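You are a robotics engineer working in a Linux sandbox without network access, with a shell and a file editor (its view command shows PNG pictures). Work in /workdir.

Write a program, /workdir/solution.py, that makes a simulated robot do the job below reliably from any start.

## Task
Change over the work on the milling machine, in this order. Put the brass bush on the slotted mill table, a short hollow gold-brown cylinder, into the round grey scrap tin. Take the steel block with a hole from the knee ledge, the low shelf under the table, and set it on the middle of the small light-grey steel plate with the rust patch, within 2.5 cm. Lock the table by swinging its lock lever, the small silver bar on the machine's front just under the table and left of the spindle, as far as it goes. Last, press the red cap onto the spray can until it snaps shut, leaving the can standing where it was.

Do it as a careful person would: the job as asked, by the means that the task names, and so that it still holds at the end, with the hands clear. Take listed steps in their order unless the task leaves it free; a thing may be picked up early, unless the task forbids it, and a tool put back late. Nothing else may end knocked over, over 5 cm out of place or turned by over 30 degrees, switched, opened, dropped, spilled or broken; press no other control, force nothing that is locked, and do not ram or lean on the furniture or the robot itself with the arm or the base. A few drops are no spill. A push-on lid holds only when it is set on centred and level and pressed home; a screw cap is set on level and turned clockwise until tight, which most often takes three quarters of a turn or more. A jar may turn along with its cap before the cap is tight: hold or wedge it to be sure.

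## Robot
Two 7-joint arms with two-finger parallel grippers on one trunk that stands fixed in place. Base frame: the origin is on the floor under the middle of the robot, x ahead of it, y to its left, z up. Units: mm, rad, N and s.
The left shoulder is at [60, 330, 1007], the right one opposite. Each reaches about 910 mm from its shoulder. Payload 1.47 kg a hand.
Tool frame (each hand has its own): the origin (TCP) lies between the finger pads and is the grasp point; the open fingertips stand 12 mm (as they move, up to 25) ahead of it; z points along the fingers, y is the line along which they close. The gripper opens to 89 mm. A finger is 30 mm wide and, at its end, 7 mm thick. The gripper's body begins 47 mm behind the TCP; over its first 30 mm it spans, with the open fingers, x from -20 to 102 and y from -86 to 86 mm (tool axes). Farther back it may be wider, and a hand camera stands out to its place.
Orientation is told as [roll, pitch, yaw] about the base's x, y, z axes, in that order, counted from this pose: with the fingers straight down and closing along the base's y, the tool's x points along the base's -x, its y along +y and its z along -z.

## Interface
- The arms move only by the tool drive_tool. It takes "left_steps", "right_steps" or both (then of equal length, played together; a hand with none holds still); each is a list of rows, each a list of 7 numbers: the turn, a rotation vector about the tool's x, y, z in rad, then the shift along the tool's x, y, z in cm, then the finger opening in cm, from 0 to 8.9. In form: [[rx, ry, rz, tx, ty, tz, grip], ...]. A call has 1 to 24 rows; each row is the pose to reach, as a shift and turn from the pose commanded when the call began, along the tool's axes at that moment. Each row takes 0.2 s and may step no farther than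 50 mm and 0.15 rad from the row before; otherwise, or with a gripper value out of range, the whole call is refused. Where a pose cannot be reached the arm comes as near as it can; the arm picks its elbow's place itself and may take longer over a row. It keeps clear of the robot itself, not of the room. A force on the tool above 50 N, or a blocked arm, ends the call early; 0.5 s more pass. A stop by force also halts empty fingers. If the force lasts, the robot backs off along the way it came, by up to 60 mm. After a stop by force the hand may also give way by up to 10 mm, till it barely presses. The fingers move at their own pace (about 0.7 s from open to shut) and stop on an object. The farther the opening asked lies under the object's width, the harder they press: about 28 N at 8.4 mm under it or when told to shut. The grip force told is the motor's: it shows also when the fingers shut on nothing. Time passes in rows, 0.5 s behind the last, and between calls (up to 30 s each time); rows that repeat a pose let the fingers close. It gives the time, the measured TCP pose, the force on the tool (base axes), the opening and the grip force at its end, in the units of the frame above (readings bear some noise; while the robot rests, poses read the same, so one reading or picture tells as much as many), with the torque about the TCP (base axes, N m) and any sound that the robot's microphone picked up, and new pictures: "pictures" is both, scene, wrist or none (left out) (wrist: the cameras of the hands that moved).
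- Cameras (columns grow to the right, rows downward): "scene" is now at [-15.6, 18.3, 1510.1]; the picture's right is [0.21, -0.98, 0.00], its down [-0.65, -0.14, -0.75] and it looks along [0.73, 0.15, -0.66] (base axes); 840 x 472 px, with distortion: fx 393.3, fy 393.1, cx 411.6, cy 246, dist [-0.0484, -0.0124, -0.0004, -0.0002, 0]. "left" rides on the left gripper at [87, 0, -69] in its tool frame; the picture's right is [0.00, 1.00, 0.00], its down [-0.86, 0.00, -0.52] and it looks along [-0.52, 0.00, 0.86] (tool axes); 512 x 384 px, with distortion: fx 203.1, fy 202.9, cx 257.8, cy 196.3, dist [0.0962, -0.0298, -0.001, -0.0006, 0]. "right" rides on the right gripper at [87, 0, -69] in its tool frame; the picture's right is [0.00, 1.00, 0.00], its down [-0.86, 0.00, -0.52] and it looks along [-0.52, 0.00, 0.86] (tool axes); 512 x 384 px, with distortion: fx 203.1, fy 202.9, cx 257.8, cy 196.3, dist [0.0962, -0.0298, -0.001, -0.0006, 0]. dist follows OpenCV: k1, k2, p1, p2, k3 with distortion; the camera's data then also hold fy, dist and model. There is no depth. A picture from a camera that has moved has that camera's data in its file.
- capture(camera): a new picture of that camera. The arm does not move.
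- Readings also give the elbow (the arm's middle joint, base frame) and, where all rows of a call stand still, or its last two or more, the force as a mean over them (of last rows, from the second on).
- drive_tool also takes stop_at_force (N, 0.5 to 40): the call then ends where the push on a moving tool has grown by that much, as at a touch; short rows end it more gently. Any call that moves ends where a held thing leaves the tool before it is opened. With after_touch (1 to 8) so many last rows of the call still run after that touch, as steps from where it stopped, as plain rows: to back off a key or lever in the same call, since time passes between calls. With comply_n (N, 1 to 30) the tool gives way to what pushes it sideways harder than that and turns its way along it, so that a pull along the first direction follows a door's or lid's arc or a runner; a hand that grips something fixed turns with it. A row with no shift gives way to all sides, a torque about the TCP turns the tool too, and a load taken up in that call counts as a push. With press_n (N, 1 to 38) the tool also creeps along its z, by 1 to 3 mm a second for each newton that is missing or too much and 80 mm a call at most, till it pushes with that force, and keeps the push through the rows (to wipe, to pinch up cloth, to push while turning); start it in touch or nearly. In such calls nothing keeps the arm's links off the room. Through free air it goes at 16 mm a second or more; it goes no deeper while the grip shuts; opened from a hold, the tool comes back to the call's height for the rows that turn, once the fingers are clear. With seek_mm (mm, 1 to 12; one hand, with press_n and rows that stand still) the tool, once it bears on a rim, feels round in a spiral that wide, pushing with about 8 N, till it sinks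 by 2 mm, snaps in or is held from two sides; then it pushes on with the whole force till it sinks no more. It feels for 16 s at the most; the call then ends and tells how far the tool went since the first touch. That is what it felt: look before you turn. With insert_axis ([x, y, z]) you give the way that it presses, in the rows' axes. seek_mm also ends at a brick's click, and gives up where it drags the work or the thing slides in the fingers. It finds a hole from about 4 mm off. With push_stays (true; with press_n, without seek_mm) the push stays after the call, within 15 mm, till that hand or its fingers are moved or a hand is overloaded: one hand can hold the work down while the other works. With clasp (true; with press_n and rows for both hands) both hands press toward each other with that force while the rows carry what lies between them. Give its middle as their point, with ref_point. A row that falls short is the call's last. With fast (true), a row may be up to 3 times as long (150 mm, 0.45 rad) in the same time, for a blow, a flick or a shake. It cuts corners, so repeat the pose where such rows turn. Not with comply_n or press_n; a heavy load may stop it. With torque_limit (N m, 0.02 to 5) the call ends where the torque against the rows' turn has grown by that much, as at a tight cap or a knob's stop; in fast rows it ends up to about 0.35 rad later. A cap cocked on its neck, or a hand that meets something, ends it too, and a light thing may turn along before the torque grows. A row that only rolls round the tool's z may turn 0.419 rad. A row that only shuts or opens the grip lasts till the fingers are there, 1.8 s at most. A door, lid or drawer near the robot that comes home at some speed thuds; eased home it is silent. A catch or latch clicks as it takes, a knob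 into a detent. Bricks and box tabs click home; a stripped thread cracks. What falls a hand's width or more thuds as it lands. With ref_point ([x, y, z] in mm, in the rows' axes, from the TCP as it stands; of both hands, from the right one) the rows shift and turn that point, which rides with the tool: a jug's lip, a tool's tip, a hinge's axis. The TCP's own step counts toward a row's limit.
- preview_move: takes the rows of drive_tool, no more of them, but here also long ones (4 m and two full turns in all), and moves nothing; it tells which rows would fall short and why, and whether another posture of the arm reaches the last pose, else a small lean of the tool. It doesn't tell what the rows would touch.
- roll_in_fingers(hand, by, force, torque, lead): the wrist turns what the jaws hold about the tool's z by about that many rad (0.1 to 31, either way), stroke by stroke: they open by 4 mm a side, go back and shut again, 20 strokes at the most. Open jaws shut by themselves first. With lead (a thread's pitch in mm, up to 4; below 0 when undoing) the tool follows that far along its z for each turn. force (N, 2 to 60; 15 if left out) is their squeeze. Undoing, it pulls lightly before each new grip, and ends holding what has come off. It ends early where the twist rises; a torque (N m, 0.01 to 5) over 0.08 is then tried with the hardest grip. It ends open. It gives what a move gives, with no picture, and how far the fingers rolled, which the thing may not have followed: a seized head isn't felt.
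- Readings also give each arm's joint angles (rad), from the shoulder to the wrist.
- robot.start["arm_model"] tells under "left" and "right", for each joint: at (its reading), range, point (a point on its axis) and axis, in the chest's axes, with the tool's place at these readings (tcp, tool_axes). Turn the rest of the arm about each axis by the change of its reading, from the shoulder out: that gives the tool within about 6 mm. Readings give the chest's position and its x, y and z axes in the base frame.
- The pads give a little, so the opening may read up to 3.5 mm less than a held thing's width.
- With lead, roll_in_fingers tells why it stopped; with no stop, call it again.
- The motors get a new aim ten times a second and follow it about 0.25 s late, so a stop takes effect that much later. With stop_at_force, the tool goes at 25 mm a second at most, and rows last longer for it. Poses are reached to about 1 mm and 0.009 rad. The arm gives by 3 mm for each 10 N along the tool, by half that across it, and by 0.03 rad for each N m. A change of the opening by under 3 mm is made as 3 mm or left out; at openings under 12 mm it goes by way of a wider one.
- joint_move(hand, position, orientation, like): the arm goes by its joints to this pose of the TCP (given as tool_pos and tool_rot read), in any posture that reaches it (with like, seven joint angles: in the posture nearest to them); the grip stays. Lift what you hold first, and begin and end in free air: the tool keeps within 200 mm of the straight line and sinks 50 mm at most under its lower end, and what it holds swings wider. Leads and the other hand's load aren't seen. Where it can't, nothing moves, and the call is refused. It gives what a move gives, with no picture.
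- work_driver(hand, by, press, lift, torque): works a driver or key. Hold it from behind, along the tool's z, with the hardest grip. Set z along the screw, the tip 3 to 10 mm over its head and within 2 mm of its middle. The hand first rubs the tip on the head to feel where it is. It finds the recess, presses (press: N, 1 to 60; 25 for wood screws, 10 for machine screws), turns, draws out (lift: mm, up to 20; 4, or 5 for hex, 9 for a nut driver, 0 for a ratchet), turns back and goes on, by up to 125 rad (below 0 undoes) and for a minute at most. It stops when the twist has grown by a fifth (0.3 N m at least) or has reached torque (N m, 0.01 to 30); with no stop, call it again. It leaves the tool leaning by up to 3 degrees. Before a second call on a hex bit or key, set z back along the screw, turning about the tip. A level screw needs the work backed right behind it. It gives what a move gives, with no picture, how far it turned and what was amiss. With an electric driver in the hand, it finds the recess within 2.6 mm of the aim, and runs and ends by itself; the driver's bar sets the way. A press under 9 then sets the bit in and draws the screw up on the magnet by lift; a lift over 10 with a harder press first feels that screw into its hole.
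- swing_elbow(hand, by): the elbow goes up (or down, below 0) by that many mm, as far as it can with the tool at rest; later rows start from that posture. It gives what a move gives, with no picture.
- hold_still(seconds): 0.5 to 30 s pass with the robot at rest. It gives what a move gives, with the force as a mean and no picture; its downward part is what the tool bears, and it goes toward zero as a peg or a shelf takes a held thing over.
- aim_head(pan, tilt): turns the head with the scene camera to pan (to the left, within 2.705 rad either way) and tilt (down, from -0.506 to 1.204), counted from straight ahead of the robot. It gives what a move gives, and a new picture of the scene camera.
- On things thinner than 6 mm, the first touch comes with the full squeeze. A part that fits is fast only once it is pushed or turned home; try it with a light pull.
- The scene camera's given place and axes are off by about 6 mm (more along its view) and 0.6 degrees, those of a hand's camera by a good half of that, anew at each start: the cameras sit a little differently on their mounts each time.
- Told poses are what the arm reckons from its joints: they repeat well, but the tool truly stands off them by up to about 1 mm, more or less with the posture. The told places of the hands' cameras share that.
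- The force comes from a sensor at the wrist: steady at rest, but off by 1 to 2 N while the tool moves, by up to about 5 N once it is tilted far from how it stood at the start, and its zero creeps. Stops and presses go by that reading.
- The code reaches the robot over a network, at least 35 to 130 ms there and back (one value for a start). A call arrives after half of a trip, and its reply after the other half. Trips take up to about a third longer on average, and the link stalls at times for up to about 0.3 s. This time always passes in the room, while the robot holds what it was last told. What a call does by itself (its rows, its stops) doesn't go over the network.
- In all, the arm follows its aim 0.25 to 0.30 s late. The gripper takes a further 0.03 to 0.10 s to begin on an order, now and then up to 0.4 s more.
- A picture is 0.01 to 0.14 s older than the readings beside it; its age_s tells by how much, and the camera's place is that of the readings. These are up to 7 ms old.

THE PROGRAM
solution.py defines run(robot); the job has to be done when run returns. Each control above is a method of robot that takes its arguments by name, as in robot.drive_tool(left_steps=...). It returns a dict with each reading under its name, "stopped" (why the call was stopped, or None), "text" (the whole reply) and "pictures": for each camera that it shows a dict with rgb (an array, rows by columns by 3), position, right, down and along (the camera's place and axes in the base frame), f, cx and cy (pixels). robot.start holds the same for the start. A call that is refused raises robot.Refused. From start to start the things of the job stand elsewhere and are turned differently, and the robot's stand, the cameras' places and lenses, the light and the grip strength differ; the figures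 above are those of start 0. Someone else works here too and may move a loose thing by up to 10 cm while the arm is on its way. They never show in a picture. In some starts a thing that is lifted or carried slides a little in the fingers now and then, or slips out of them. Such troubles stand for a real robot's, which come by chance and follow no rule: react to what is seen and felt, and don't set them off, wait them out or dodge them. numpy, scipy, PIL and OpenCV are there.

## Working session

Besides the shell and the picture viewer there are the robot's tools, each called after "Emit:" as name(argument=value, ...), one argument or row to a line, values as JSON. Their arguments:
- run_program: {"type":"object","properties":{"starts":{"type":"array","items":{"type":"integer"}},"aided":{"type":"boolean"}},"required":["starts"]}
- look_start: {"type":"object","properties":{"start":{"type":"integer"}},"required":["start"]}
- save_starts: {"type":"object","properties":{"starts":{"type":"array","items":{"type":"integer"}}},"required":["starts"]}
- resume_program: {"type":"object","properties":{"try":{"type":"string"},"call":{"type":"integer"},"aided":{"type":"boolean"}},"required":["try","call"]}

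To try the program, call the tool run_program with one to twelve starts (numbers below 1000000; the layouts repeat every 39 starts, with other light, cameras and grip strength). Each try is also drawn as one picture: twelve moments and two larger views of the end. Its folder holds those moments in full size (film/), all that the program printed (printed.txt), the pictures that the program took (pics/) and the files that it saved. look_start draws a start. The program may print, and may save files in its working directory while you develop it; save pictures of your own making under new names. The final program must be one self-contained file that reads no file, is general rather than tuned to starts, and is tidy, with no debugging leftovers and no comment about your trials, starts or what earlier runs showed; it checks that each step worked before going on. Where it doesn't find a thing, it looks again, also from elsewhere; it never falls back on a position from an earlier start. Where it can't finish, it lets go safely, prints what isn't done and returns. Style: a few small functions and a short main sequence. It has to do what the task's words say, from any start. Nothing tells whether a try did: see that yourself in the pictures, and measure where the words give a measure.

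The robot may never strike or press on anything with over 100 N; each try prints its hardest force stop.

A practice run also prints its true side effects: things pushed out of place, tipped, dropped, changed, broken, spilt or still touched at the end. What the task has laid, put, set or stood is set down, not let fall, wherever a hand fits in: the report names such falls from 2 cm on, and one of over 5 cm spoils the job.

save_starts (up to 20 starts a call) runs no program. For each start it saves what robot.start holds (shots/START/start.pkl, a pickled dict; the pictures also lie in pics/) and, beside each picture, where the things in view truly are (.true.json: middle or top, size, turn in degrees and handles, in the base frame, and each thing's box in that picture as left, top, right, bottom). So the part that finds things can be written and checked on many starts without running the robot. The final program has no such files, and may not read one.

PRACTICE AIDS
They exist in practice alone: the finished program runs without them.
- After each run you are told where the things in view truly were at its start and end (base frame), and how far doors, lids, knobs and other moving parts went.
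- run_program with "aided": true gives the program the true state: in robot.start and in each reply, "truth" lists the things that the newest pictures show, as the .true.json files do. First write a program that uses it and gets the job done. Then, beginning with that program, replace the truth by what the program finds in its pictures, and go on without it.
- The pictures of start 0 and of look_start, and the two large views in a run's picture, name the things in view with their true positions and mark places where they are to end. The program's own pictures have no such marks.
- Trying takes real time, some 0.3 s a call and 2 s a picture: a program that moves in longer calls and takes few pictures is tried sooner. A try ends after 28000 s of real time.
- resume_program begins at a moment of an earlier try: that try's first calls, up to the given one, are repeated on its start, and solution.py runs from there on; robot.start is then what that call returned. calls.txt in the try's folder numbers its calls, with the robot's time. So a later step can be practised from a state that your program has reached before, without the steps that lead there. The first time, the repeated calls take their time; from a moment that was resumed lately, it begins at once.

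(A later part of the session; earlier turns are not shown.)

```bash
cd /workdir; cut -c1-330 $(ls -d runs/* | tail -1)/printed.txt
```

```text
left tilt 15 head -9; hover [ -62.1  205.  1062.4] F [-0.4, 0.1, 0.3] M [-0.01, -0.05, 0.0] w 88.9 0.2 q [0.19, 0.25, -0.04, 1.54, 0.01, 1.1, -0.01] | None ["left joints allow a turn about the tool's z of: [3.142, -3.142]"]
     bush {'centre': [665.0, 235.0, 978.0], 'tilt': 0, 'foot_top_z': [956.0, 1001.0], 'now': None, 'yaw': -90.0}
grip [ -63.   205.5 1003.5] F [-0.2, -0.1, 0.1] M [0.02, -0.02, 0.01] w 41.1 28.0 q [0.19, 0.26, -0.04, 1.7, 0.01, 0.92, -0.01] | None ["left joints allow a turn about the tool's z of: [3.142, -3.142]"]
over [ -43.9  353.3 1068. ] F [-0.1, 0.1, -2.2] M [-0.02, 0.0, 0.0] w 41.1 27.9 q [0.03, 0.3, -0.14, 1.45, 0.05, 1.13, -0.03] | None ["left joints allow a turn about the tool's z of: [3.142, -3.142]"]
     bush {'centre': [684.0, 383.0, 1043.0], 'tilt': 0, 'foot_top_z': [1020.0, 1065.0], 'now': None, 'yaw': -76.0}
down [-43.8 352.9 999.5] F [-0.1, -0.2, -0.9] M [0.05, -0.02, 0.01] w 41.1 28.0 q [0.03, 0.31, -0.14, 1.63, 0.05, 0.94, -0.03] | stopped in row 22 (left hand): the force on the tool changed by as much as was asked; the commanded pose now lies on the row's line, as far along as the tool got ["left joints allow a turn about the to
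     bush {'centre': [685.0, 383.0, 975.0], 'tilt': 0, 'foot_top_z': [952.0, 997.0], 'now': None, 'yaw': -76.0}
open [-44.3 352.8 999.2] F [0.3, -0.1, 0.7] M [0.02, 0.07, 0.01] w 47.3 0.1 q [0.03, 0.31, -0.14, 1.63, 0.05, 0.94, -0.03] | None ["left joints allow a turn about the tool's z of: [3.142, -3.491]"]
     bush {'centre': [685.0, 383.0, 974.0], 'tilt': 0, 'foot_top_z': [952.0, 997.0], 'now': None, 'yaw': -76.0}
     tin {'centre': [684.0, 383.0, 970.0], 'tilt': 0, 'foot_top_z': [940.0, 1000.0], 'now': None, 'yaw': -37.0}
up [ -44.6  352.5 1059.9] F [-0.2, 0.2, 0.6] M [-0.02, 0.0, -0.01] w 47.3 0.1 q [0.03, 0.3, -0.14, 1.48, 0.05, 1.11, -0.02] | None ["left joints allow a turn about the tool's z of: [3.142, -3.142]"]
     bush {'centre': [685.0, 383.0, 974.0], 'tilt': 0, 'foot_top_z': [952.0, 997.0], 'now': None, 'yaw': -76.0}
     tin {'centre': [684.0, 383.0, 970.0], 'tilt': 0, 'foot_top_z': [940.0, 1000.0], 'now': None, 'yaw': -37.0}
right tilt 55 head -25; hover [-250.8  155.7  818.7] F [-0.5, 0.1, 1.0] M [0.05, 0.07, 0.02] w 62.0 0.0 q [1.09, 0.91, 0.13, 1.32, -1.14, 1.29, 2.18] | None ["right joints allow a turn about the tool's z of: [0.873, -5.236]"]
     block {'centre': [509.0, 170.0, 746.0], 'tilt': 0, 'foot_top_z': [728.0, 764.0], 'now': None, 'yaw': -115.0}
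grip [-224.3  144.3  764.4] F [-0.3, 0.1, 1.0] M [0.05, 0.07, 0.06] w 42.0 28.2 q [1.06, 1.02, 0.09, 1.29, -1.17, 1.21, 2.22] | None ["right joints allow a turn about the tool's z of: [0.873, -5.236]"]
over [ -65.7  198.5 1025.5] F [-1.2, 0.3, -3.0] M [-0.18, 0.05, -0.14] w 42.0 28.2 q [0.37, 0.81, 0.53, 1.25, -0.91, 0.26, 0.58] | None ["right joints allow a turn about the tool's z of: [3.665, -3.665]"]
     block {'centre': [666.0, 235.0, 1008.0], 'tilt': 0, 'foot_top_z': [990.0, 1026.0], 'now': None, 'yaw': -46.0}
down [-66.7 199.4 992.1] F [-1.5, 0.2, -1.0] M [-0.17, 0.07, -0.14] w 42.0 28.9 q [0.4, 0.83, 0.45, 1.27, -0.95, 0.19, 0.65] | stopped in row 13 (right hand): the force on the tool changed by as much as was asked; the commanded pose now lies on the row's line, as far along as the tool got ["right joints allow a turn about the to
     block {'centre': [665.0, 236.0, 974.0], 'tilt': 0, 'foot_top_z': [956.0, 992.0], 'now': None, 'yaw': -46.0}
up [ -66.6  198.8 1052.6] F [-1.0, 0.4, 1.6] M [-0.17, 0.06, -0.12] w 61.6 0.1 q [0.36, 0.78, 0.56, 1.23, -0.85, 0.32, 0.52] | None ["right joints allow a turn about the tool's z of: [3.665, -3.665]"]
     block {'centre': [665.0, 236.0, 974.0], 'tilt': 0, 'foot_top_z': [956.0, 992.0], 'now': None, 'yaw': -46.0}
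right tilt 72 head 0; hover [-252.6   98.4  846.2] F [-1.4, 0.5, 1.8] M [-0.02, 0.2, -0.08] w 0.0 22.8 q [0.76, 0.62, 0.42, 1.98, -1.89, 1.26, 2.49] | None ["right joints allow a turn about the tool's z of: [0.524, -5.585]"]
     lever {'centre': [570.0, 165.0, 815.0], 'tilt': None, 'foot_top_z': None, 'now': 0.0, 'yaw': None}
arc [-177.5   98.2  839.2] F [-1.5, -0.2, 4.5] M [-0.01, 0.16, -0.06] w 0.0 22.8 q [0.7, 0.72, 0.36, 1.83, -1.99, 1.15, 2.44] | None ["right joints allow a turn about the tool's z of: [0.698, -5.585]"]
     lever {'centre': [570.0, 165.0, 815.0], 'tilt': None, 'foot_top_z': None, 'now': 0.4, 'yaw': None}
arc [-175.9   97.9  832.9] F [-1.2, 0.3, 7.7] M [0.03, 0.12, -0.03] w 0.0 23.1 q [0.7, 0.73, 0.35, 1.82, -2.0, 1.15, 2.45] | None ["right joints allow a turn about the tool's z of: [1.396, -5.585]"]
     lever {'centre': [570.0, 165.0, 814.0], 'tilt': None, 'foot_top_z': None, 'now': 8.0, 'yaw': None}
arc [-175.2   98.4  820.8] F [1.2, 0.5, 7.6] M [0.03, 0.06, -0.05] w 0.0 22.6 q [0.7, 0.76, 0.35, 1.8, -2.0, 1.15, 2.46] | None ["right joints allow a turn about the tool's z of: [1.222, -5.585]"]
     lever {'centre': [570.0, 166.0, 811.0], 'tilt': None, 'foot_top_z': None, 'now': 23.3, 'yaw': None}
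arc [-175.3  100.8  811.6] F [1.6, -0.5, 7.7] M [0.0, 0.04, -0.09] w 0.0 22.7 q [0.71, 0.79, 0.35, 1.79, -2.01, 1.16, 2.47] | None ["right joints allow a turn about the tool's z of: [1.222, -5.585]"]
     lever {'centre': [570.0, 167.0, 809.0], 'tilt': None, 'foot_top_z': None, 'now': 35.4, 'yaw': None}
arc [-175.9  104.7  804.6] F [2.3, -2.4, 10.4] M [-0.01, 0.03, -0.11] w 0.0 22.5 q [0.72, 0.82, 0.34, 1.77, -2.01, 1.17, 2.47] | None ["right joints allow a turn about the tool's z of: [1.222, -5.585]"]
     lever {'centre': [570.0, 168.0, 808.0], 'tilt': None, 'foot_top_z': None, 'now': 44.7, 'yaw': None}
arc [-176.1  108.   800.5] F [-3.4, -12.5, 20.6] M [0.08, -0.05, -0.19] w 0.0 22.7 q [0.73, 0.84, 0.34, 1.74, -2.01, 1.19, 2.48] | None ["right joints allow a turn about the tool's z of: [1.222, -5.585]"]
     lever {'centre': [570.0, 169.0, 807.0], 'tilt': None, 'foot_top_z': None, 'now': 51.3, 'yaw': None}
arc [-177.7  112.6  794.8] F [-4.7, -2.0, 2.5] M [-0.01, 0.23, -0.05] w 0.0 22.2 q [0.74, 0.86, 0.34, 1.73, -2.01, 1.19, 2.48] | stopped in row 1 (right hand): the force on the tool changed by as much as was asked; the commanded pose now lies on the row's line, as far along as the tool got ["right joints allow a turn about the t
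     lever {'centre': [570.0, 170.0, 806.0], 'tilt': None, 'foot_top_z': None, 'now': 61.7, 'yaw': None}
back [-255.2  104.2  809.6] F [-1.0, 0.3, 1.6] M [-0.01, 0.19, -0.04] w 0.0 23.2 q [0.8, 0.73, 0.4, 1.93, -1.92, 1.3, 2.55] | None ["right joints allow a turn about the tool's z of: [0.524, -5.585]"]
     lever {'centre': [570.0, 170.0, 806.0], 'tilt': None, 'foot_top_z': None, 'now': 61.7, 'yaw': None}
right tilt 55 head 30; hover [-124.2 -161.9 1032.5] F [-1.1, 0.6, 1.5] M [-0.14, 0.06, -0.15] w 88.9 0.0 q [1.39, -0.08, -0.9, 2.23, 1.46, -0.01, -1.53] | None ["right joints allow a turn about the tool's z of: [4.538, -4.014]"]
     cap {'centre': [605.0, -130.0, 963.0], 'tilt': 0, 'foot_top_z': [940.0, 985.0], 'now': None, 'yaw': -90.0}
grip [-124.6 -162.9  972.2] F [-1.6, 0.2, 4.2] M [-0.19, 0.08, -0.13] w 58.7 24.7 q [1.35, 0.1, -0.94, 2.19, 2.01, 0.15, -2.02] | None ["right joints allow a turn about the tool's z of: [5.061, -2.094]"]
over [  13.9 -300.9 1145.3] F [-1.2, 0.3, 1.3] M [-0.03, 0.07, -0.05] w 58.7 25.6 q [0.51, 0.15, -0.44, 1.84, 0.18, 0.21, -0.13] | None ["right joints allow a turn about the tool's z of: [3.84, -3.142]"]
     cap {'centre': [746.0, -271.0, 1136.0], 'tilt': 0, 'foot_top_z': [1113.0, 1159.0], 'now': None, 'yaw': -116.0}
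     can {'centre': [745.0, -270.0, 1021.0], 'tilt': 0, 'foot_top_z': [940.0, 1101.0], 'now': None, 'yaw': -165.0}
down [  14.7 -300.6 1102.5] F [-1.7, 0.7, 2.1] M [-0.05, 0.11, -0.06] w 65.1 27.5 q [0.46, 0.18, -0.37, 1.92, 0.27, 0.1, -0.21] | stopped in row 15 (right hand): the force on the tool changed by as much as was asked; the commanded pose now lies on the row's line, as far along as the tool got ["right joints allow a turn about the
     cap {'centre': [745.0, -271.0, 1094.0], 'tilt': 0, 'foot_top_z': [1071.0, 1117.0], 'now': None, 'yaw': -116.0}
     can {'centre': [745.0, -270.0, 1021.0], 'tilt': 0, 'foot_top_z': [940.0, 1102.0], 'now': None, 'yaw': -165.0}
press [  14.6 -300.6 1102.4] F [-1.4, 0.9, 4.1] M [-0.06, 0.11, -0.06] w 65.1 27.8 q [0.46, 0.18, -0.37, 1.92, 0.27, 0.09, -0.21] | None ["right joints allow a turn about the tool's z of: [3.84, -3.84]"]
     cap {'centre': [745.0, -271.0, 1094.0], 'tilt': 0, 'foot_top_z': [1071.0, 1117.0], 'now': None, 'yaw': -116.0}
     can {'centre': [745.0, -270.0, 1021.0], 'tilt': 0, 'foot_top_z': [940.0, 1102.0], 'now': None, 'yaw': -165.0}
press [  14.7 -300.6 1102.4] F [-2.3, 0.9, 6.0] M [-0.06, 0.13, -0.05] w 65.1 28.3 q [0.46, 0.18, -0.36, 1.92, 0.28, 0.09, -0.22] | None ["right joints allow a turn about the tool's z of: [3.84, -3.84]"]
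     cap {'centre': [745.0, -270.0, 1094.0], 'tilt': 0, 'foot_top_z': [1071.0, 1117.0], 'now': None, 'yaw': -116.0}
     can {'centre': [745.0, -270.0, 1021.0], 'tilt': 0, 'foot_top_z': [940.0, 1102.0], 'now': None, 'yaw': -165.0}
press [  14.6 -300.6 1102.3] F [-1.8, 0.9, 7.9] M [-0.06, 0.16, -0.05] w 65.1 27.2 q [0.46, 0.18, -0.36, 1.92, 0.28, 0.08, -0.22] | None ["right joints allow a turn about the tool's z of: [3.84, -3.84]"]
     cap {'centre': [745.0, -270.0, 1094.0], 'tilt': 0, 'foot_top_z': [1071.0, 1117.0], 'now': None, 'yaw': -116.0}
     can {'centre': [745.0, -270.0, 1021.0], 'tilt': 0, 'foot_top_z': [940.0, 1102.0], 'now': None, 'yaw': -165.0}
press [  14.5 -300.6 1102.1] F [-2.0, 0.7, 9.6] M [-0.05, 0.12, -0.06] w 65.1 28.2 q [0.45, 0.18, -0.36, 1.92, 0.29, 0.08, -0.22] | None ["right joints allow a turn about the tool's z of: [3.84, -3.84]"]
     cap {'centre': [745.0, -270.0, 1094.0], 'tilt': 1, 'foot_top_z': [1071.0, 1117.0], 'now': None, 'yaw': -116.0}
     can {'centre': [745.0, -270.0, 1021.0], 'tilt': 0, 'foot_top_z': [940.0, 1101.0], 'now': None, 'yaw': -165.0}
press [  14.4 -300.6 1102. ] F [-2.0, 0.5, 10.5] M [-0.04, 0.09, -0.05] w 65.1 27.6 q [0.45, 0.18, -0.35, 1.93, 0.29, 0.08, -0.22] | None ["right joints allow a turn about the tool's z of: [3.84, -3.84]"]
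     cap {'centre': [745.0, -270.0, 1094.0], 'tilt': 1, 'foot_top_z': [1070.0, 1117.0], 'now': None, 'yaw': -116.0}
     can {'centre': [745.0, -270.0, 1021.0], 'tilt': 0, 'foot_top_z': [940.0, 1101.0], 'now': None, 'yaw': -165.0}
press [  14.3 -300.6 1101.8] F [-2.2, 0.4, 12.2] M [-0.03, 0.07, -0.05] w 65.1 28.0 q [0.45, 0.18, -0.35, 1.93, 0.3, 0.07, -0.23] | None ["right joints allow a turn about the tool's z of: [3.84, -3.84]"]
     cap {'centre': [745.0, -270.0, 1094.0], 'tilt': 1, 'foot_top_z': [1070.0, 1117.0], 'now': None, 'yaw': -116.0}
     can {'centre': [745.0, -270.0, 1021.0], 'tilt': 0, 'foot_top_z': [940.0, 1101.0], 'now': None, 'yaw': -165.0}
press [  14.2 -300.4 1100.9] F [-3.1, 0.8, 14.3] M [-0.11, 0.26, -0.03] w 65.1 28.0 q [0.45, 0.18, -0.35, 1.93, 0.29, 0.07, -0.23] | None ["right joints allow a turn about the tool's z of: [3.84, -3.84]", 'heard: snap']
     cap {'centre': [745.0, -270.0, 1093.0], 'tilt': 0, 'foot_top_z': [1070.0, 1116.0], 'now': None, 'yaw': -116.0}
     can {'centre': [745.0, -270.0, 1021.0], 'tilt': 0, 'foot_top_z': [940.0, 1102.0], 'now': None, 'yaw': -165.0}
press [  14.2 -300.4 1100.9] F [-3.3, 0.7, 16.7] M [-0.13, 0.27, -0.01] w 65.1 27.8 q [0.44, 0.18, -0.35, 1.93, 0.3, 0.06, -0.23] | None ["right joints allow a turn about the tool's z of: [4.014, -3.84]"]
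     cap {'centre': [745.0, -270.0, 1093.0], 'tilt': 0, 'foot_top_z': [1070.0, 1116.0], 'now': None, 'yaw': -116.0}
     can {'centre': [745.0, -270.0, 1021.0], 'tilt': 0, 'foot_top_z': [940.0, 1101.0], 'now': None, 'yaw': -165.0}
up [  15.6 -300.3 1147.3] F [-1.2, 0.3, 1.4] M [-0.04, 0.07, -0.06] w 88.9 0.0 q [0.49, 0.15, -0.42, 1.84, 0.18, 0.21, -0.13] | None ["right joints allow a turn about the tool's z of: [3.84, -3.142]"]
     cap {'centre': [745.0, -270.0, 1093.0], 'tilt': 0, 'foot_top_z': [1070.0, 1116.0], 'now': None, 'yaw': -116.0}
     can {'centre': [745.0, -270.0, 1021.0], 'tilt': 0, 'foot_top_z': [940.0, 1101.0], 'now': None, 'yaw': -165.0}
```

```bash
cd /workdir; ls; ls src dev runs; cat src/a_head.py src/b_geom.py
```

```text
cam.py
dbg.py
dev
fake.py
kin.py
mm.py
mont.py
pics
runs
shots
solution.py
src
start0
t1.py
t2.py
t3.py
tab.py
v
dev:
base.py
e1.py
e2.py
m1.py
mk.sh

runs:
003_start0
004_start0
005_start0
006_start0

src:
a_head.py
b_geom.py
c_hand.py
"""Change over the work on the milling machine: bush into the tin, block onto the plate, lock the table, cap the can.

Places are in the machine's frame, which is found in the first pictures: origin on the floor under the spindle,
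x into the machine, y to its left, z up, in mm. A thing's place is (x, y, height of its top, turn).
"""
import itertools
import math

import cv2
import numpy as np
from scipy.spatial.transform import Rotation

UP = np.array([0.0, 0.0, 1.0])
TOOL_AT_ZERO = np.diag([-1.0, 1.0, -1.0])
OPEN = 89.0

# The machine's build.
TABLE_Z, LEDGE_Z = 940.0, 728.0
LEVER_PIVOT = np.array([-155.0, 145.0, 815.0])
LEVER_TRAVEL = math.radians(70)

# What the arms keep clear of, as boxes with rounded corners: x from, to, y from, to, z from, to, radius.
MACHINE = [
    (-177, 120, -445, 490, 882, 940, 0),        # table
    (-130, 80, -530, -460, 770, 985, 0),        # handwheels
    (-130, 80, 505, 600, 770, 985, 0),
    (-140, 120, -275, 266, 740, 882, 0),        # saddle
    (-195, -140, -212, -192, 790, 845, 0),      # saddle lock lever
    (-277, 120, -168, 164, 0, 728, 0),          # knee
    (-390, -277, -90, 90, 0, 690, 0),           # its handwheel
    (-260, -195, -140, 0, 728, 762, 0),         # air gun
    (-110, 60, -72, 95, 940, 965, 0),           # fixture, its clamps and studs
    (-10, 45, -160, 165, 940, 995, 0),
    (15, 15, 124, 124, 940, 1045, 12),
    (15, 15, -112, -112, 940, 1045, 12),
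    (0, 0, 0, 0, 1025, 1090, 18),               # cutter and spindle
    (0, 0, 0, 0, 1085, 1400, 78),
    (-174, 400, -120, 100, 1380, 2100, 0),      # head
    (190, 500, -120, 120, 0, 2100, 0),          # column
    (-100, -15, -160, -70, 1310, 1400, 0),      # quill lock lever
    (25, 25, -240, -120, 1403, 1477, 37),       # feed lever
    (-70, 25, -340, -260, 1440, 1560, 10),
    (-290, -70, -510, -330, 1520, 1750, 10),
    (-105, -105, 175, 175, 1405, 1650, 80),     # lamp
    (-1600, -235, -1400, -520, 0, 1000, 0),     # bench and what stands on it
]
# The robot's own platform, mast and shoulders, in the base frame.
TRUNK = [
    (-150, 175, -440, 440, 0, 745, 0),
    (-60, -60, 0, 0, 0, 1650, 50),
    (60, 60, 330, 330, 0, 1085, 80),
    (60, 60, -330, -330, 0, 1085, 80),
]


class Failed(Exception):
    """A step, or one attempt at it, did not work."""


# ---------------------------------------------------------------- geometry

def about_z(angle):
    return Rotation.from_rotvec(UP * angle).as_matrix()


def wrap(angle, period):
    return (angle + period / 2) % period - period / 2


def aim(heading, tilt):
    """Tool axes with the fingers leaning forward by tilt along heading, and the camera on top."""
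    return Rotation.from_euler("ZYZ", [heading, math.pi - tilt, math.pi]).as_matrix()


def tips_ahead(opening):
    """How far the fingertips, which swing on links, stand ahead of the TCP."""
    return math.sqrt(55 ** 2 - (opening / 2 - 9) ** 2) - 30


def hand_balls(opening):
    """Balls (x, y, z, radius) in the tool frame that cover the hand; the fingers count as thin."""
    half, tip = opening / 2, tips_ahead(opening)
    balls = [(92, 0, -78, 27), (60, 0, -105, 14), (0, 0, -140, 44), (0, 0, -190, 46), (0, 0, -245, 54)]
    for side in (1, -1):
        balls += [(x, side * (half + 4), tip - back, 0) for x in (-9, 9) for back in (6, 32)]
        balls += [(0, side * (half + 24), tip - 62, 18), (0, side * (half / 2 + 46), -65, 18),
                  (0, side * 22, -68, 22), (0, side * 14, -100, 36)]
    return np.array(balls, float)


def room_to(boxes, centres, radii):
    """The smallest gap between boxes and each set of balls."""
    boxes = np.array(boxes, float)
    at = centres[:, :, None, :]
    out = np.maximum(np.maximum(boxes[:, 0:6:2] - at, at - boxes[:, 1:6:2]), 0)
    level = np.maximum(np.hypot(out[..., 0], out[..., 1]) - boxes[:, 6], 0)
    gap = np.hypot(level, out[..., 2])
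    return (np.where(gap > 0, gap, -5).min(2) - radii).min(1)


class Arm:
    """Kinematics of one arm in the machine's frame, for many postures at once."""

    def __init__(self, start, name, frame):
        model, chest = start["arm_model"][name], np.array(start["chest position"])
        self.frame = frame
        self.rest = np.array(model["at"])
        self.points = frame.point(np.array(model["point"]) + chest)
        self.axes = np.array(model["axis"]) @ frame.axes
        self.tcp = frame.point(np.array(model["tcp"]) + chest)
        self.tool = frame.axes.T @ np.array(model["tool_axes"]).T
        self.low, self.high = np.array(model["range"]).T
        self.low[3] = 0.42  # the elbow is straight here
        self.shoulder = self.points[0]

    def forward(self, joints):
        turn, shift = np.tile(np.eye(3), (len(joints), 1, 1)), np.zeros((len(joints), 3))
        points, axes = [], []
        for point, axis, angle in zip(self.points, self.axes, (joints - self.rest).T):
            points.append(turn @ point + shift)
            axes.append(turn @ axis)
            turn = turn @ Rotation.from_rotvec(np.outer(angle, axis)).as_matrix()
            shift = points[-1] - turn @ point
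        return turn @ self.tcp + shift, turn @ self.tool, np.stack(points, 1), np.stack(axes, 1)

    def inverse(self, joints, places, turns, rounds):
        """Least-motion steps toward the poses, as the robot takes them; also the miss in mm."""
        for left in range(rounds, -1, -1):
            tcp, tool, points, axes = self.forward(joints)
            miss = np.hstack([(places - tcp) / 300, Rotation.from_matrix(turns @ tool.transpose(0, 2, 1)).as_rotvec()])
            if not left:
                return joints, 300 * np.linalg.norm(miss, axis=1)
            slope = np.concatenate([np.cross(axes, tcp[:, None] - points) / 300, axes], 2)
            pull = np.linalg.solve(slope.transpose(0, 2, 1) @ slope + 1e-3 * np.eye(6), miss[..., None])
            step = (slope @ pull)[..., 0]
            joints = np.clip(joints + step / np.maximum(1, abs(step).max(1, keepdims=True) / 0.3), self.low, self.high)

    def elbow_up(self, places, turns, lean):
        """Postures for the poses with the elbow up, leaning sideways by about lean."""
        wrist = places - 247 * turns[:, :, 2] - self.shoulder
        joints = np.tile([0, -0.2, 0, 1.9, 0, 0.8, 0.0], (len(places), 1))
        joints[:, 0] = (np.arctan2(wrist[:, 1], wrist[:, 0]) + self.frame.yaw + lean) * self.axes[0, 2]
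        joints[:, 2] = -lean * self.axes[0, 2]
        return self.inverse(joints, places, turns, 25)[0]

    def tucked(self, heading):
        """The posture with the hand drawn in close, above everything on the table."""
        return np.array([(heading + self.frame.yaw) * self.axes[0, 2], -0.9, 0, 2.15, 0, 1.85, 0])

    def way(self, start, goal, boxes):
        """Postures from start to goal in short hops: direct if there is room, else with the hand drawn in."""
        wrists = self.forward(np.array([start, goal]))[0] - self.shoulder
        drawn_in = [self.tucked(math.atan2(y, x)) for x, y, _ in wrists]
        for vias, least in (([], 40), (drawn_in[:1], 40), (drawn_in[1:], 40), (drawn_in, 3)):
            legs = list(itertools.pairwise([start, *vias, goal]))
            if self.room(np.vstack([np.linspace(*leg, 12)[1:] for leg in legs])[:-1], OPEN, boxes).min() > least:
                return np.vstack([np.linspace(a, b, 2 + int(abs(b - a)[:6].max()))[1:] for a, b in legs])
        return None

    def room(self, joints, opening, boxes):
        """The smallest gap between each posture and the boxes or the robot's trunk."""
        tcp, tool, points, _ = self.forward(joints)
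        balls = hand_balls(opening)
        hand = np.concatenate([tcp[:, None] + balls[:, :3] @ tool.transpose(0, 2, 1), points[:, 5:6]], 1)
        radii = np.append(balls[:, 3], 62)
        links = np.stack([points[:, 3] + share * (points[:, 5] - points[:, 3]) for share in (0, 0.3, 0.65)], 1)
        return np.min([room_to(boxes, hand, radii), room_to(boxes, links, 72),
                       room_to(TRUNK, self.frame.to_base(hand), radii),
                       room_to(TRUNK[:2], self.frame.to_base(links), 72)], 0)

    def trace(self, joints, routes, boxes):
        """Follow routes of (place, axes, opening); gives the least room (mm) and joint slack (rad) on each."""
        room, slack = np.full(len(joints), np.inf), np.full(len(joints), np.inf)
        for leg in zip(*routes):
            places, turns, openings = (np.array(part) for part in zip(*leg))
            tcp, tool, _, _ = self.forward(joints)
            swing = Rotation.from_matrix(turns @ tool.transpose(0, 2, 1)).as_rotvec()
            count = 1 + int(max(np.linalg.norm(places - tcp, axis=1).max() / 40, abs(swing).max() / 0.2))
            for share in np.arange(1, count + 1) / count:
                joints, miss = self.inverse(joints, tcp + share * (places - tcp),
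                                            Rotation.from_rotvec(share * swing).as_matrix() @ tool, 3)
                room = np.minimum(room, self.room(joints, openings[0], boxes))
                free = np.minimum(joints - self.low, self.high - joints).min(1)
                slack = np.minimum(slack, np.where(miss < 2, free, -1))
        return room, slack


class Frame:
    """Where the machine stands in the base frame."""

    def __init__(self, x=0.0, y=0.0, yaw=0.0):
        self.origin, self.yaw, self.axes = np.array([x, y, 0.0]), yaw, about_z(yaw)

    def point(self, in_base):
        return (in_base - self.origin) @ self.axes

    def to_base(self, point):
        return point @ self.axes.T + self.origin
```

```bash
cd /workdir; cat src/c_hand.py dev/m1.py; cat cam.py fake.py t3.py tab.py mont.py
```

```text
# ---------------------------------------------------------------- moving

class Hand:
    """One arm with its gripper and camera, commanded in the machine's frame."""

    def __init__(self, job, name):
        self.job, self.robot, self.name = job, job.robot, name
        self.arm = Arm(self.robot.start, name, job.frame)
        self.opening, self.parked = OPEN, False

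    def read(self, what):
        return np.array(self.job.reply[f"{self.name}_{what}"])

    @property
    def place(self):
        return self.job.frame.point(self.read("tool_pos"))

    @property
    def axes(self):
        return self.job.frame.axes.T @ Rotation.from_euler("xyz", self.read("tool_rot")).as_matrix() @ TOOL_AT_ZERO

    def bearing(self, place):
        return math.atan2(*(place[:2] - self.arm.shoulder[:2])[::-1])

    def drive(self, poses, **limits):
        """One call through the poses; gives why it stopped early, or None."""
        place, axes = self.place, self.axes
        rows = [[*Rotation.from_matrix(axes.T @ turn).as_rotvec().tolist(), *((to - place) @ axes / 10).tolist(),
                 self.opening / 10] for to, turn in poses]
        self.job.reply = self.robot.drive_tool(**{self.name + "_steps": rows}, **limits)
        return self.job.reply["stopped"]

    def line(self, place, axes=None, step=30.0, **limits):
        """Go straight, easing in and out; gives why it stopped early, or None."""
        start, turn = self.place, self.axes
        swing = Rotation.from_matrix(turn.T @ (turn if axes is None else axes)).as_rotvec()
        count = math.ceil(1.57 * max(np.linalg.norm(place - start) / step, np.linalg.norm(swing) / 0.13, 0.1))
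        poses = [(start + share * (place - start), turn @ Rotation.from_rotvec(share * swing).as_matrix())
                 for share in (1 - np.cos(np.arange(1, count + 1) / count * math.pi)) / 2]
        for first in range(0, count, 24):
            stopped = self.drive(poses[first:first + 24], **limits)
            if stopped:
                return stopped
        return None

    def move(self, place, axes=None, **how):
        stopped = self.line(place, axes, **how)
        if stopped or np.linalg.norm(self.place - place) > 6:
            raise Failed(f"the {self.name} hand did not get through ({stopped or 'out of reach'})")

    def follow(self, route, **how):
        for place, axes, _ in route:
            self.move(place, axes, **how)

    def swing(self, postures):
        """Go by the joints, so as to arrive in a chosen posture."""
        frame = self.job.frame
        for joints, place, axes in zip(postures, *self.arm.forward(postures)[:2]):
            angles = Rotation.from_matrix(frame.axes @ axes @ TOOL_AT_ZERO).as_euler("xyz")
            self.job.reply = self.robot.joint_move(hand=self.name, position=frame.to_base(place).tolist(),
                                                   orientation=angles.tolist(), like=joints.tolist())
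            if self.job.reply["stopped"]:
                raise Failed(f"the {self.name} arm was stopped ({self.job.reply['stopped']})")

    def park(self, boxes):
        """Draw the hand in and turn it out to its own side, clear of the work."""
        if not self.parked:
            way = self.arm.way(self.read("joint angles"), self.arm.tucked(1.1 if self.name == "left" else -1.1), boxes)
            if way is None:
                raise Failed(f"no free way back for the {self.name} arm")
            self.swing(way)
            self.parked = True

    def grip(self, opening):
        self.opening = opening
        self.drive([(self.place, self.axes)] * 4)
        return float(self.read("gripper_width"))


def costs(hand, options, joints, boxes):
    """The price of each (preference, route): low with room to spare and slack in the joints, endless if blocked."""
    room, slack = hand.arm.trace(joints, [route for _, route in options], boxes)
    price = np.array([preference for preference, _ in options])
    price = price + 0.1 * np.maximum(20 - room, 0) ** 2 + 150 * np.maximum(0.45 - slack, 0) ** 2
    return np.where((room > 1) & (slack > 0.03), price, np.inf)


def best_from_here(hand, options, boxes):
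    """The best of the routes for a hand that goes on from its present posture."""
    price = costs(hand, options, np.tile(hand.read("joint angles"), (len(options), 1)), boxes)
    if np.isinf(price.min()):
        raise Failed("no free way on from here")
    return options[price.argmin()][1]


def begin_best(hands, options_for, boxes):
    """Choose a hand, a posture and a route; park the other hand and bring this one to the route's start."""
    choices = []
    for hand in hands:
        options, leans = zip(*itertools.product(options_for(hand), (-0.7, 0, 0.7)))
        places, turns, _ = (np.array(part) for part in zip(*[route[0] for _, route in options]))
        joints = hand.arm.elbow_up(places, turns, np.array(leans))
        price = costs(hand, options, joints, boxes) + 2 * np.abs(leans) + 2 * hand.parked
        choices += [(price[i], hand, options[i][1], joints[i]) for i in np.flatnonzero(np.isfinite(price))]
    for _, hand, route, joints in sorted(choices, key=lambda choice: choice[0]):
        way = hand.arm.way(hand.read("joint angles"), joints, boxes)
        if way is not None:
            for other in hands:
                if other is not hand:
                    other.park(boxes)
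            hand.parked = False
            hand.swing(way)
            return hand, route
    raise Failed("neither hand has a free way there")


NAMES=dict(bush='blind bush',tin='scrap tin',block='half-chamfered steel block',plate='steel plate',cap='lid',can='penetrating oil can',lever='table lock lever')
class Job:
    def __init__(s,robot):
        s.robot=robot; s.reply=robot.start; s.truth={}; s.note(robot.start)
        t=s.truth['table lock lever']; yaw=math.atan2(t['axis'][1],t['axis'][0]); o=np.array(t['pivot'])-about_z(yaw)@LEVER_PIVOT
        s.frame=Frame(o[0],o[1],yaw); s.hands=[Hand(s,n) for n in('left','right')]
    def note(s,rep):
        t=rep['truth']; 
        for x in (t['things'] if isinstance(t,dict) else t): s.truth[x['name']]=x
    def get(s,k):
        t=s.truth[NAMES[k]]; p=s.frame.point(np.array(t['centre'],float)); return np.array([p[0],p[1],t['foot_top_z'][1],math.radians(t['yaw'])-s.frame.yaw])
def show(h,tag,*ks):
    j=h.job; r=j.reply
    print(tag,np.round(h.place,1),'F',r[h.name+'_ft_force'],'M',r[h.name+'_moment'],'w',r[h.name+'_gripper_width'],r[h.name+'_finger_force'],'q',np.round(h.read('joint angles'),2).tolist(),'|',r['stopped'],[l for l in r['text'].split('\n') if not l.startswith(('left_','right_','chest','head','clock'))])
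    if ks:
        j.note(j.robot.capture(camera=h.name))
        for k in ks: t=j.truth[NAMES[k]]; print('    ',k,{a:t.get(a) for a in('centre','tilt','foot_top_z','now','yaw')})
def pinch(spot,depth,width,axes): return spot[:3]-UP*depth-axes[:,2]*(tips_ahead(width)-13)
def run(robot):
    j=Job(robot); r=math.radians
    bush,tin=j.get('bush'),j.get('tin')
    def opts(h):
        for t in (15,20,25,30,35):
            a=aim(h.bearing(bush),r(t)); b=aim(h.bearing(tin),r(t)); g=pinch(bush,8,42,a); d=pinch(np.r_[tin[:2],997],8,42,b)
            yield t*.5,[(np.r_[-190,g[1],1090],a,70),(g+60*UP,a,70),(g,a,70),(g+65*UP,a,42),(d+69*UP,b,42),(d,b,47)]
    h,rt=begin_best(j.hands,opts,MACHINE); a=rt[0][1]; print(h.name,'tilt %.0f head %.0f'%(np.degrees(np.arccos(-a[2,2])),np.degrees(np.arctan2(a[1,2],a[0,2]))),end='; '); h.follow(rt[1:2]); show(h,'hover','bush')
    h.follow(rt[2:3],stop_at_force=8); h.grip(0); show(h,'grip'); h.follow(rt[3:5]); show(h,'over','bush')
    h.line(rt[5][0]-12*UP,stop_at_force=3,step=5); show(h,'down','bush'); h.grip(47); show(h,'open','bush','tin'); h.line(h.place+60*UP,step=15); show(h,'up','bush','tin'); h.line(h.place+90*UP)
    blk,pl=j.get('block'),j.get('plate')
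    def opts(h):
        for t in (35,45,55,62):
            hd=wrap(blk[3],math.pi/2); a=aim(hd,r(t)); b=aim(h.bearing(pl),r(t)); g=pinch(blk,6,42,a); d=pinch(np.r_[pl[:2],992],6,42,b)
            hv=g+55*UP-about_z(hd)[:,0]*30; col=np.array([-245,135,g[2]+15])
            yield t*.1,[(np.r_[hv[:2],1060],a,62),(hv,a,62),(g,a,62),(g+12*UP,a,42),(col,a,42),(np.r_[col[:2],1025],a,42),(d+35*UP,b,42),(d,b,62)]
    h,rt=begin_best(j.hands,opts,MACHINE); a=rt[0][1]; print(h.name,'tilt %.0f head %.0f'%(np.degrees(np.arccos(-a[2,2])),np.degrees(np.arctan2(a[1,2],a[0,2]))),end='; '); h.grip(62); h.follow(rt[1:2]); show(h,'hover','block')
    h.follow(rt[2:3],stop_at_force=8); h.grip(0); show(h,'grip'); h.follow(rt[3:7]); show(h,'over','block')
    h.line(rt[7][0]-12*UP,stop_at_force=3,step=5); show(h,'down','block'); h.grip(62); h.line(h.place+60*UP,step=15); show(h,'up','block'); h.line(np.r_[-260,h.place[1],1100])
    def opts(h):
        for hd,t in itertools.product((-20,0,20),(65,72)):
            a=aim(r(hd),r(t))
            def at(ang,x=-153): 
                ang=r(ang); return np.array([x,145-46*math.cos(ang)-12*math.sin(ang),815-46*math.sin(ang)+24*math.cos(ang)])-25*a[:,2]
            yield abs(hd)*.1,[(np.r_[at(0,-230)[:2],1060],a,0),(at(0,-230),a,0),(at(0),a,0)]+[(at(x),a,0) for x in range(10,91,10)]
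    h,rt=begin_best(j.hands,opts,MACHINE); a=rt[0][1]; print(h.name,'tilt %.0f head %.0f'%(np.degrees(np.arccos(-a[2,2])),np.degrees(np.arctan2(a[1,2],a[0,2]))),end='; '); h.grip(0); h.follow(rt[1:2]); show(h,'hover','lever')
    h.follow(rt[2:3],stop_at_force=8)
    for p,a,_ in rt[3:]:
        st=h.line(p,a,stop_at_force=20); show(h,'arc','lever')
        if st: break
    h.line(h.place+[0,-8,3]); h.line(h.place+[-80,0,10]); show(h,'back','lever'); h.line(np.r_[h.place[:2],1100]); h.grip(OPEN)
    cap,can=j.get('cap'),j.get('can'); box=(can[0],can[0],can[1],can[1],940,1075,33)
    def opts(h):
        for t,hd in itertools.product((35,45,55),range(-60,61,15)):
            a=aim(r(hd),r(t)); b=aim(h.bearing(can),r(t)); g=pinch(cap,17,66,a); d=pinch(np.r_[can[:2],1107],17,66,b)
            yield abs(t-42)*.1+abs(r(hd)-h.bearing(cap)),[(np.r_[-220,g[1],1170],a,89),(np.r_[g[:2],1150],a,89),(g+60*UP,a,89),(g,a,89),(np.r_[g[:2],1145],a,66),(np.r_[d[:2],1145],b,66),(d,b,89)]
    h,rt=begin_best(j.hands,opts,MACHINE+[box]); a=rt[0][1]; print(h.name,'tilt %.0f head %.0f'%(np.degrees(np.arccos(-a[2,2])),np.degrees(np.arctan2(a[1,2],a[0,2]))),end='; '); h.follow(rt[1:3]); rt=rt[1:]; show(h,'hover','cap')
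    h.follow(rt[2:3],stop_at_force=8); h.grip(0); show(h,'grip'); h.follow(rt[3:5]); show(h,'over','cap','can')
    h.line(rt[5][0]-12*UP,stop_at_force=3,step=5); show(h,'down','cap','can')
    for k in range(8):
        h.line(h.place-(2+k)*UP*0-2*UP,step=2); show(h,'press','cap','can')
        if h.read('ft_force')[2]>32: break
    h.grip(OPEN); h.line(h.place+60*UP,step=15); show(h,'up','cap','can')
import numpy as np, cv2, json, pickle
def loadpic(path):
    d=json.load(open(path+'.json')); d={k:(np.array(v) if isinstance(v,list) else v) for k,v in d.items()}
    d['rgb']=cv2.imread(path+'.png')[...,::-1].copy(); return d
def project(c,P):
    P=np.asarray(P,float); d=P-c['position']
    z=np.maximum(d@c['along'],1e-3); x=d@c['right']/z; y=d@c['down']/z
    k1,k2,p1,p2,k3=c['dist']; r2=x*x+y*y; rr=np.minimum(r2,3.)
    g=1+k1*rr+k2*rr**2+k3*rr**3
    u=x*g+2*p1*x*y+p2*(rr+2*x*x); v=y*g+p1*(rr+2*y*y)+2*p2*x*y
    return np.stack([c['f']*u+c['cx'],c['fy']*v+c['cy']],-1)
def ray(c,uv):
    K=np.array([[c['f'],0,c['cx']],[0,c['fy'],c['cy']],[0,0,1]])
    uv=np.asarray(uv,float)
    n=cv2.undistortPointsIter(uv.reshape(-1,1,2),K,np.array(c['dist'],float),None,None,(3,50,1e-8)).reshape(-1,2)
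    d=n[:,:1]*c['right']+n[:,1:]*c['down']+c['along']
    return (d/np.linalg.norm(d,axis=1,keepdims=True)).reshape(uv.shape[:-1]+(3,))
def hit(c,uv,val,axis=2):
    d=ray(c,uv); t=(val-c['position'][axis])/d[...,axis]
    return c['position']+d*t[...,None]
def tri(obs):
    A=np.zeros((3,3)); b=np.zeros(3)
    for c,uv in obs:
        d=ray(c,uv); M=np.eye(3)-np.outer(d,d); A+=M; b+=M@c['position']
    P=np.linalg.solve(A,b); return P,[np.round(project(c,P)-uv,1) for c,uv in obs]
def ortho(c,z,x0,x1,y0,y1,res):
    xs=np.arange(x1,x0,-res); ys=np.arange(y1,y0,-res)
    P=np.stack(np.broadcast_arrays(xs[:,None],ys[None,:],z),-1)
    uv=project(c,P).astype(np.float32)
    return cv2.remap(c['rgb'],uv[...,0],uv[...,1],cv2.INTER_CUBIC)
def gam(im,g=0.6): return (255*(im/255.)**g).astype(np.uint8)
def crop(im,x0,y0,x1,y1,k=4,g=0.6,grid=20):
    o=cv2.resize(gam(im[y0:y1,x0:x1],g),None,fx=k,fy=k,interpolation=cv2.INTER_CUBIC)
    if grid:
        for x in range((x0//grid+1)*grid,x1,grid):
            X=int((x-x0+.5)*k); cv2.line(o,(X,0),(X,6),(255,255,0),1); cv2.putText(o,str(x),(X-12,18),0,0.38,(255,255,0),1)
        for y in range((y0//grid+1)*grid,y1,grid):
            Y=int((y-y0+.5)*k); cv2.line(o,(0,Y),(6,Y),(255,255,0),1); cv2.putText(o,str(y),(8,Y+4),0,0.38,(255,255,0),1)
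    return o
def save(n,im): cv2.imwrite(n,np.ascontiguousarray(im[...,::-1]))
"kinematic stand-in for the robot (no contacts)"
import pickle,numpy as np,kin
from scipy.spatial.transform import Rotation as Rot
from tab import truth
def full_truth(s):
    t=truth(s)
    if 'lid' not in t:
        p=np.array(t['table lock lever']['pivot']); t['lid']=dict(name='lid',centre=list(p+[35,-305,148]),foot_top_z=[940,985],yaw=0)
    return t
class Fake:
    class Refused(Exception): pass
    def __init__(f,s):
        f.start=pickle.load(open(f'shots/{s}/start.pkl','rb')); f.t=full_truth(s); f.start['truth']=list(f.t.values())
        f.arm={h:kin.Arm(f.start,h) for h in('left','right')}; f.q={h:f.arm[h].at.copy() for h in f.arm}; f.w={h:89. for h in f.arm}
    def rep(f):
        r=dict(stopped=None,text='',truth=list(f.t.values()),clock=0,pictures={})
        for h in f.arm:
            p,R,_,_=f.arm[h].fk(f.q[h]); r[h+'_tool_pos']=p.tolist(); r[h+'_tool_rot']=Rot.from_matrix(R@kin.R0).as_euler('xyz').tolist()
            r[h+'_joint angles']=f.q[h].tolist(); r[h+'_ft_force']=[0,0,0]; r[h+'_moment']=[0,0,0]; r[h+'_gripper_width']=f.w[h]; r[h+'_finger_force']=0
        return r
    def drive_tool(f,left_steps=None,right_steps=None,**k):
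        for h,rows in(('left',left_steps),('right',right_steps)):
            if rows:
                p,R,_,_=f.arm[h].fk(f.q[h])
                for r in rows:
                    f.q[h],_=f.arm[h].ik(p+R@np.array(r[3:6])*10,R@Rot.from_rotvec(r[:3]).as_matrix(),f.q[h],it=10); f.w[h]=r[6]*10
        return f.rep()
    def joint_move(f,hand,position,orientation,like):
        f.q[hand],_=f.arm[hand].ik(np.array(position),kin.rmat(orientation),like); return f.rep()
    def capture(f,camera): return f.rep()
import sys,time
exec(open('solution.py').read())
from fake import Fake
def show(*a): pass
exec(open("dbg.py").read())
for s in map(int,sys.argv[1:]):
    t=time.time(); print('start',s)
    try: run(Fake(s))
    except Failed as e: print('FAILED',e)
    print(round(time.time()-t),'s')
import json,pickle,glob
import numpy as np
def truth(s):
    d={}
    for c in ('scene','left','right'):
        for t in json.load(open(f'shots/{s}/pics/000_{c}.true.json'))['things']:
            d.setdefault(t['name'],t)
    return d
if __name__=='__main__':
    names=set()
    for s in range(40):
        names|=set(truth(s))
    print(names)
    for n in sorted(names):
        print('==',n)
        for s in range(40):
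            t=truth(s).get(n)
            if t is None: print(s,None); continue
            if n in('mains switch','speed dial','quill lock lever','quill') and s>3: continue
            print(s,*[t[k] for k in ('centre','size','yaw','foot_top_z','handles','axis','pivot','now','shut_open') if k in t])
import pickle,sys,cv2,numpy as np
def load(s): return pickle.load(open(f'shots/{s}/start.pkl','rb'))
def montage(ims,cols,out,labels=None):
    h=max(i.shape[0] for i in ims); w=max(i.shape[1] for i in ims)
    rows=(len(ims)+cols-1)//cols
    M=np.zeros((rows*h,cols*w,3),np.uint8)
    for k,i in enumerate(ims):
        i=i.copy()
        if labels: cv2.putText(i,str(labels[k]),(4,18),0,0.6,(255,255,0),2)
        M[k//cols*h:k//cols*h+i.shape[0],k%cols*w:k%cols*w+i.shape[1]]=i
    cv2.imwrite(out,M[...,::-1])
if __name__=='__main__':
    cam=sys.argv[1]; ss=[int(a) for a in sys.argv[3:]]
    montage([load(s)['pictures'][cam]['rgb'] for s in ss],2 if cam=='scene' else 3,sys.argv[2],ss)
```

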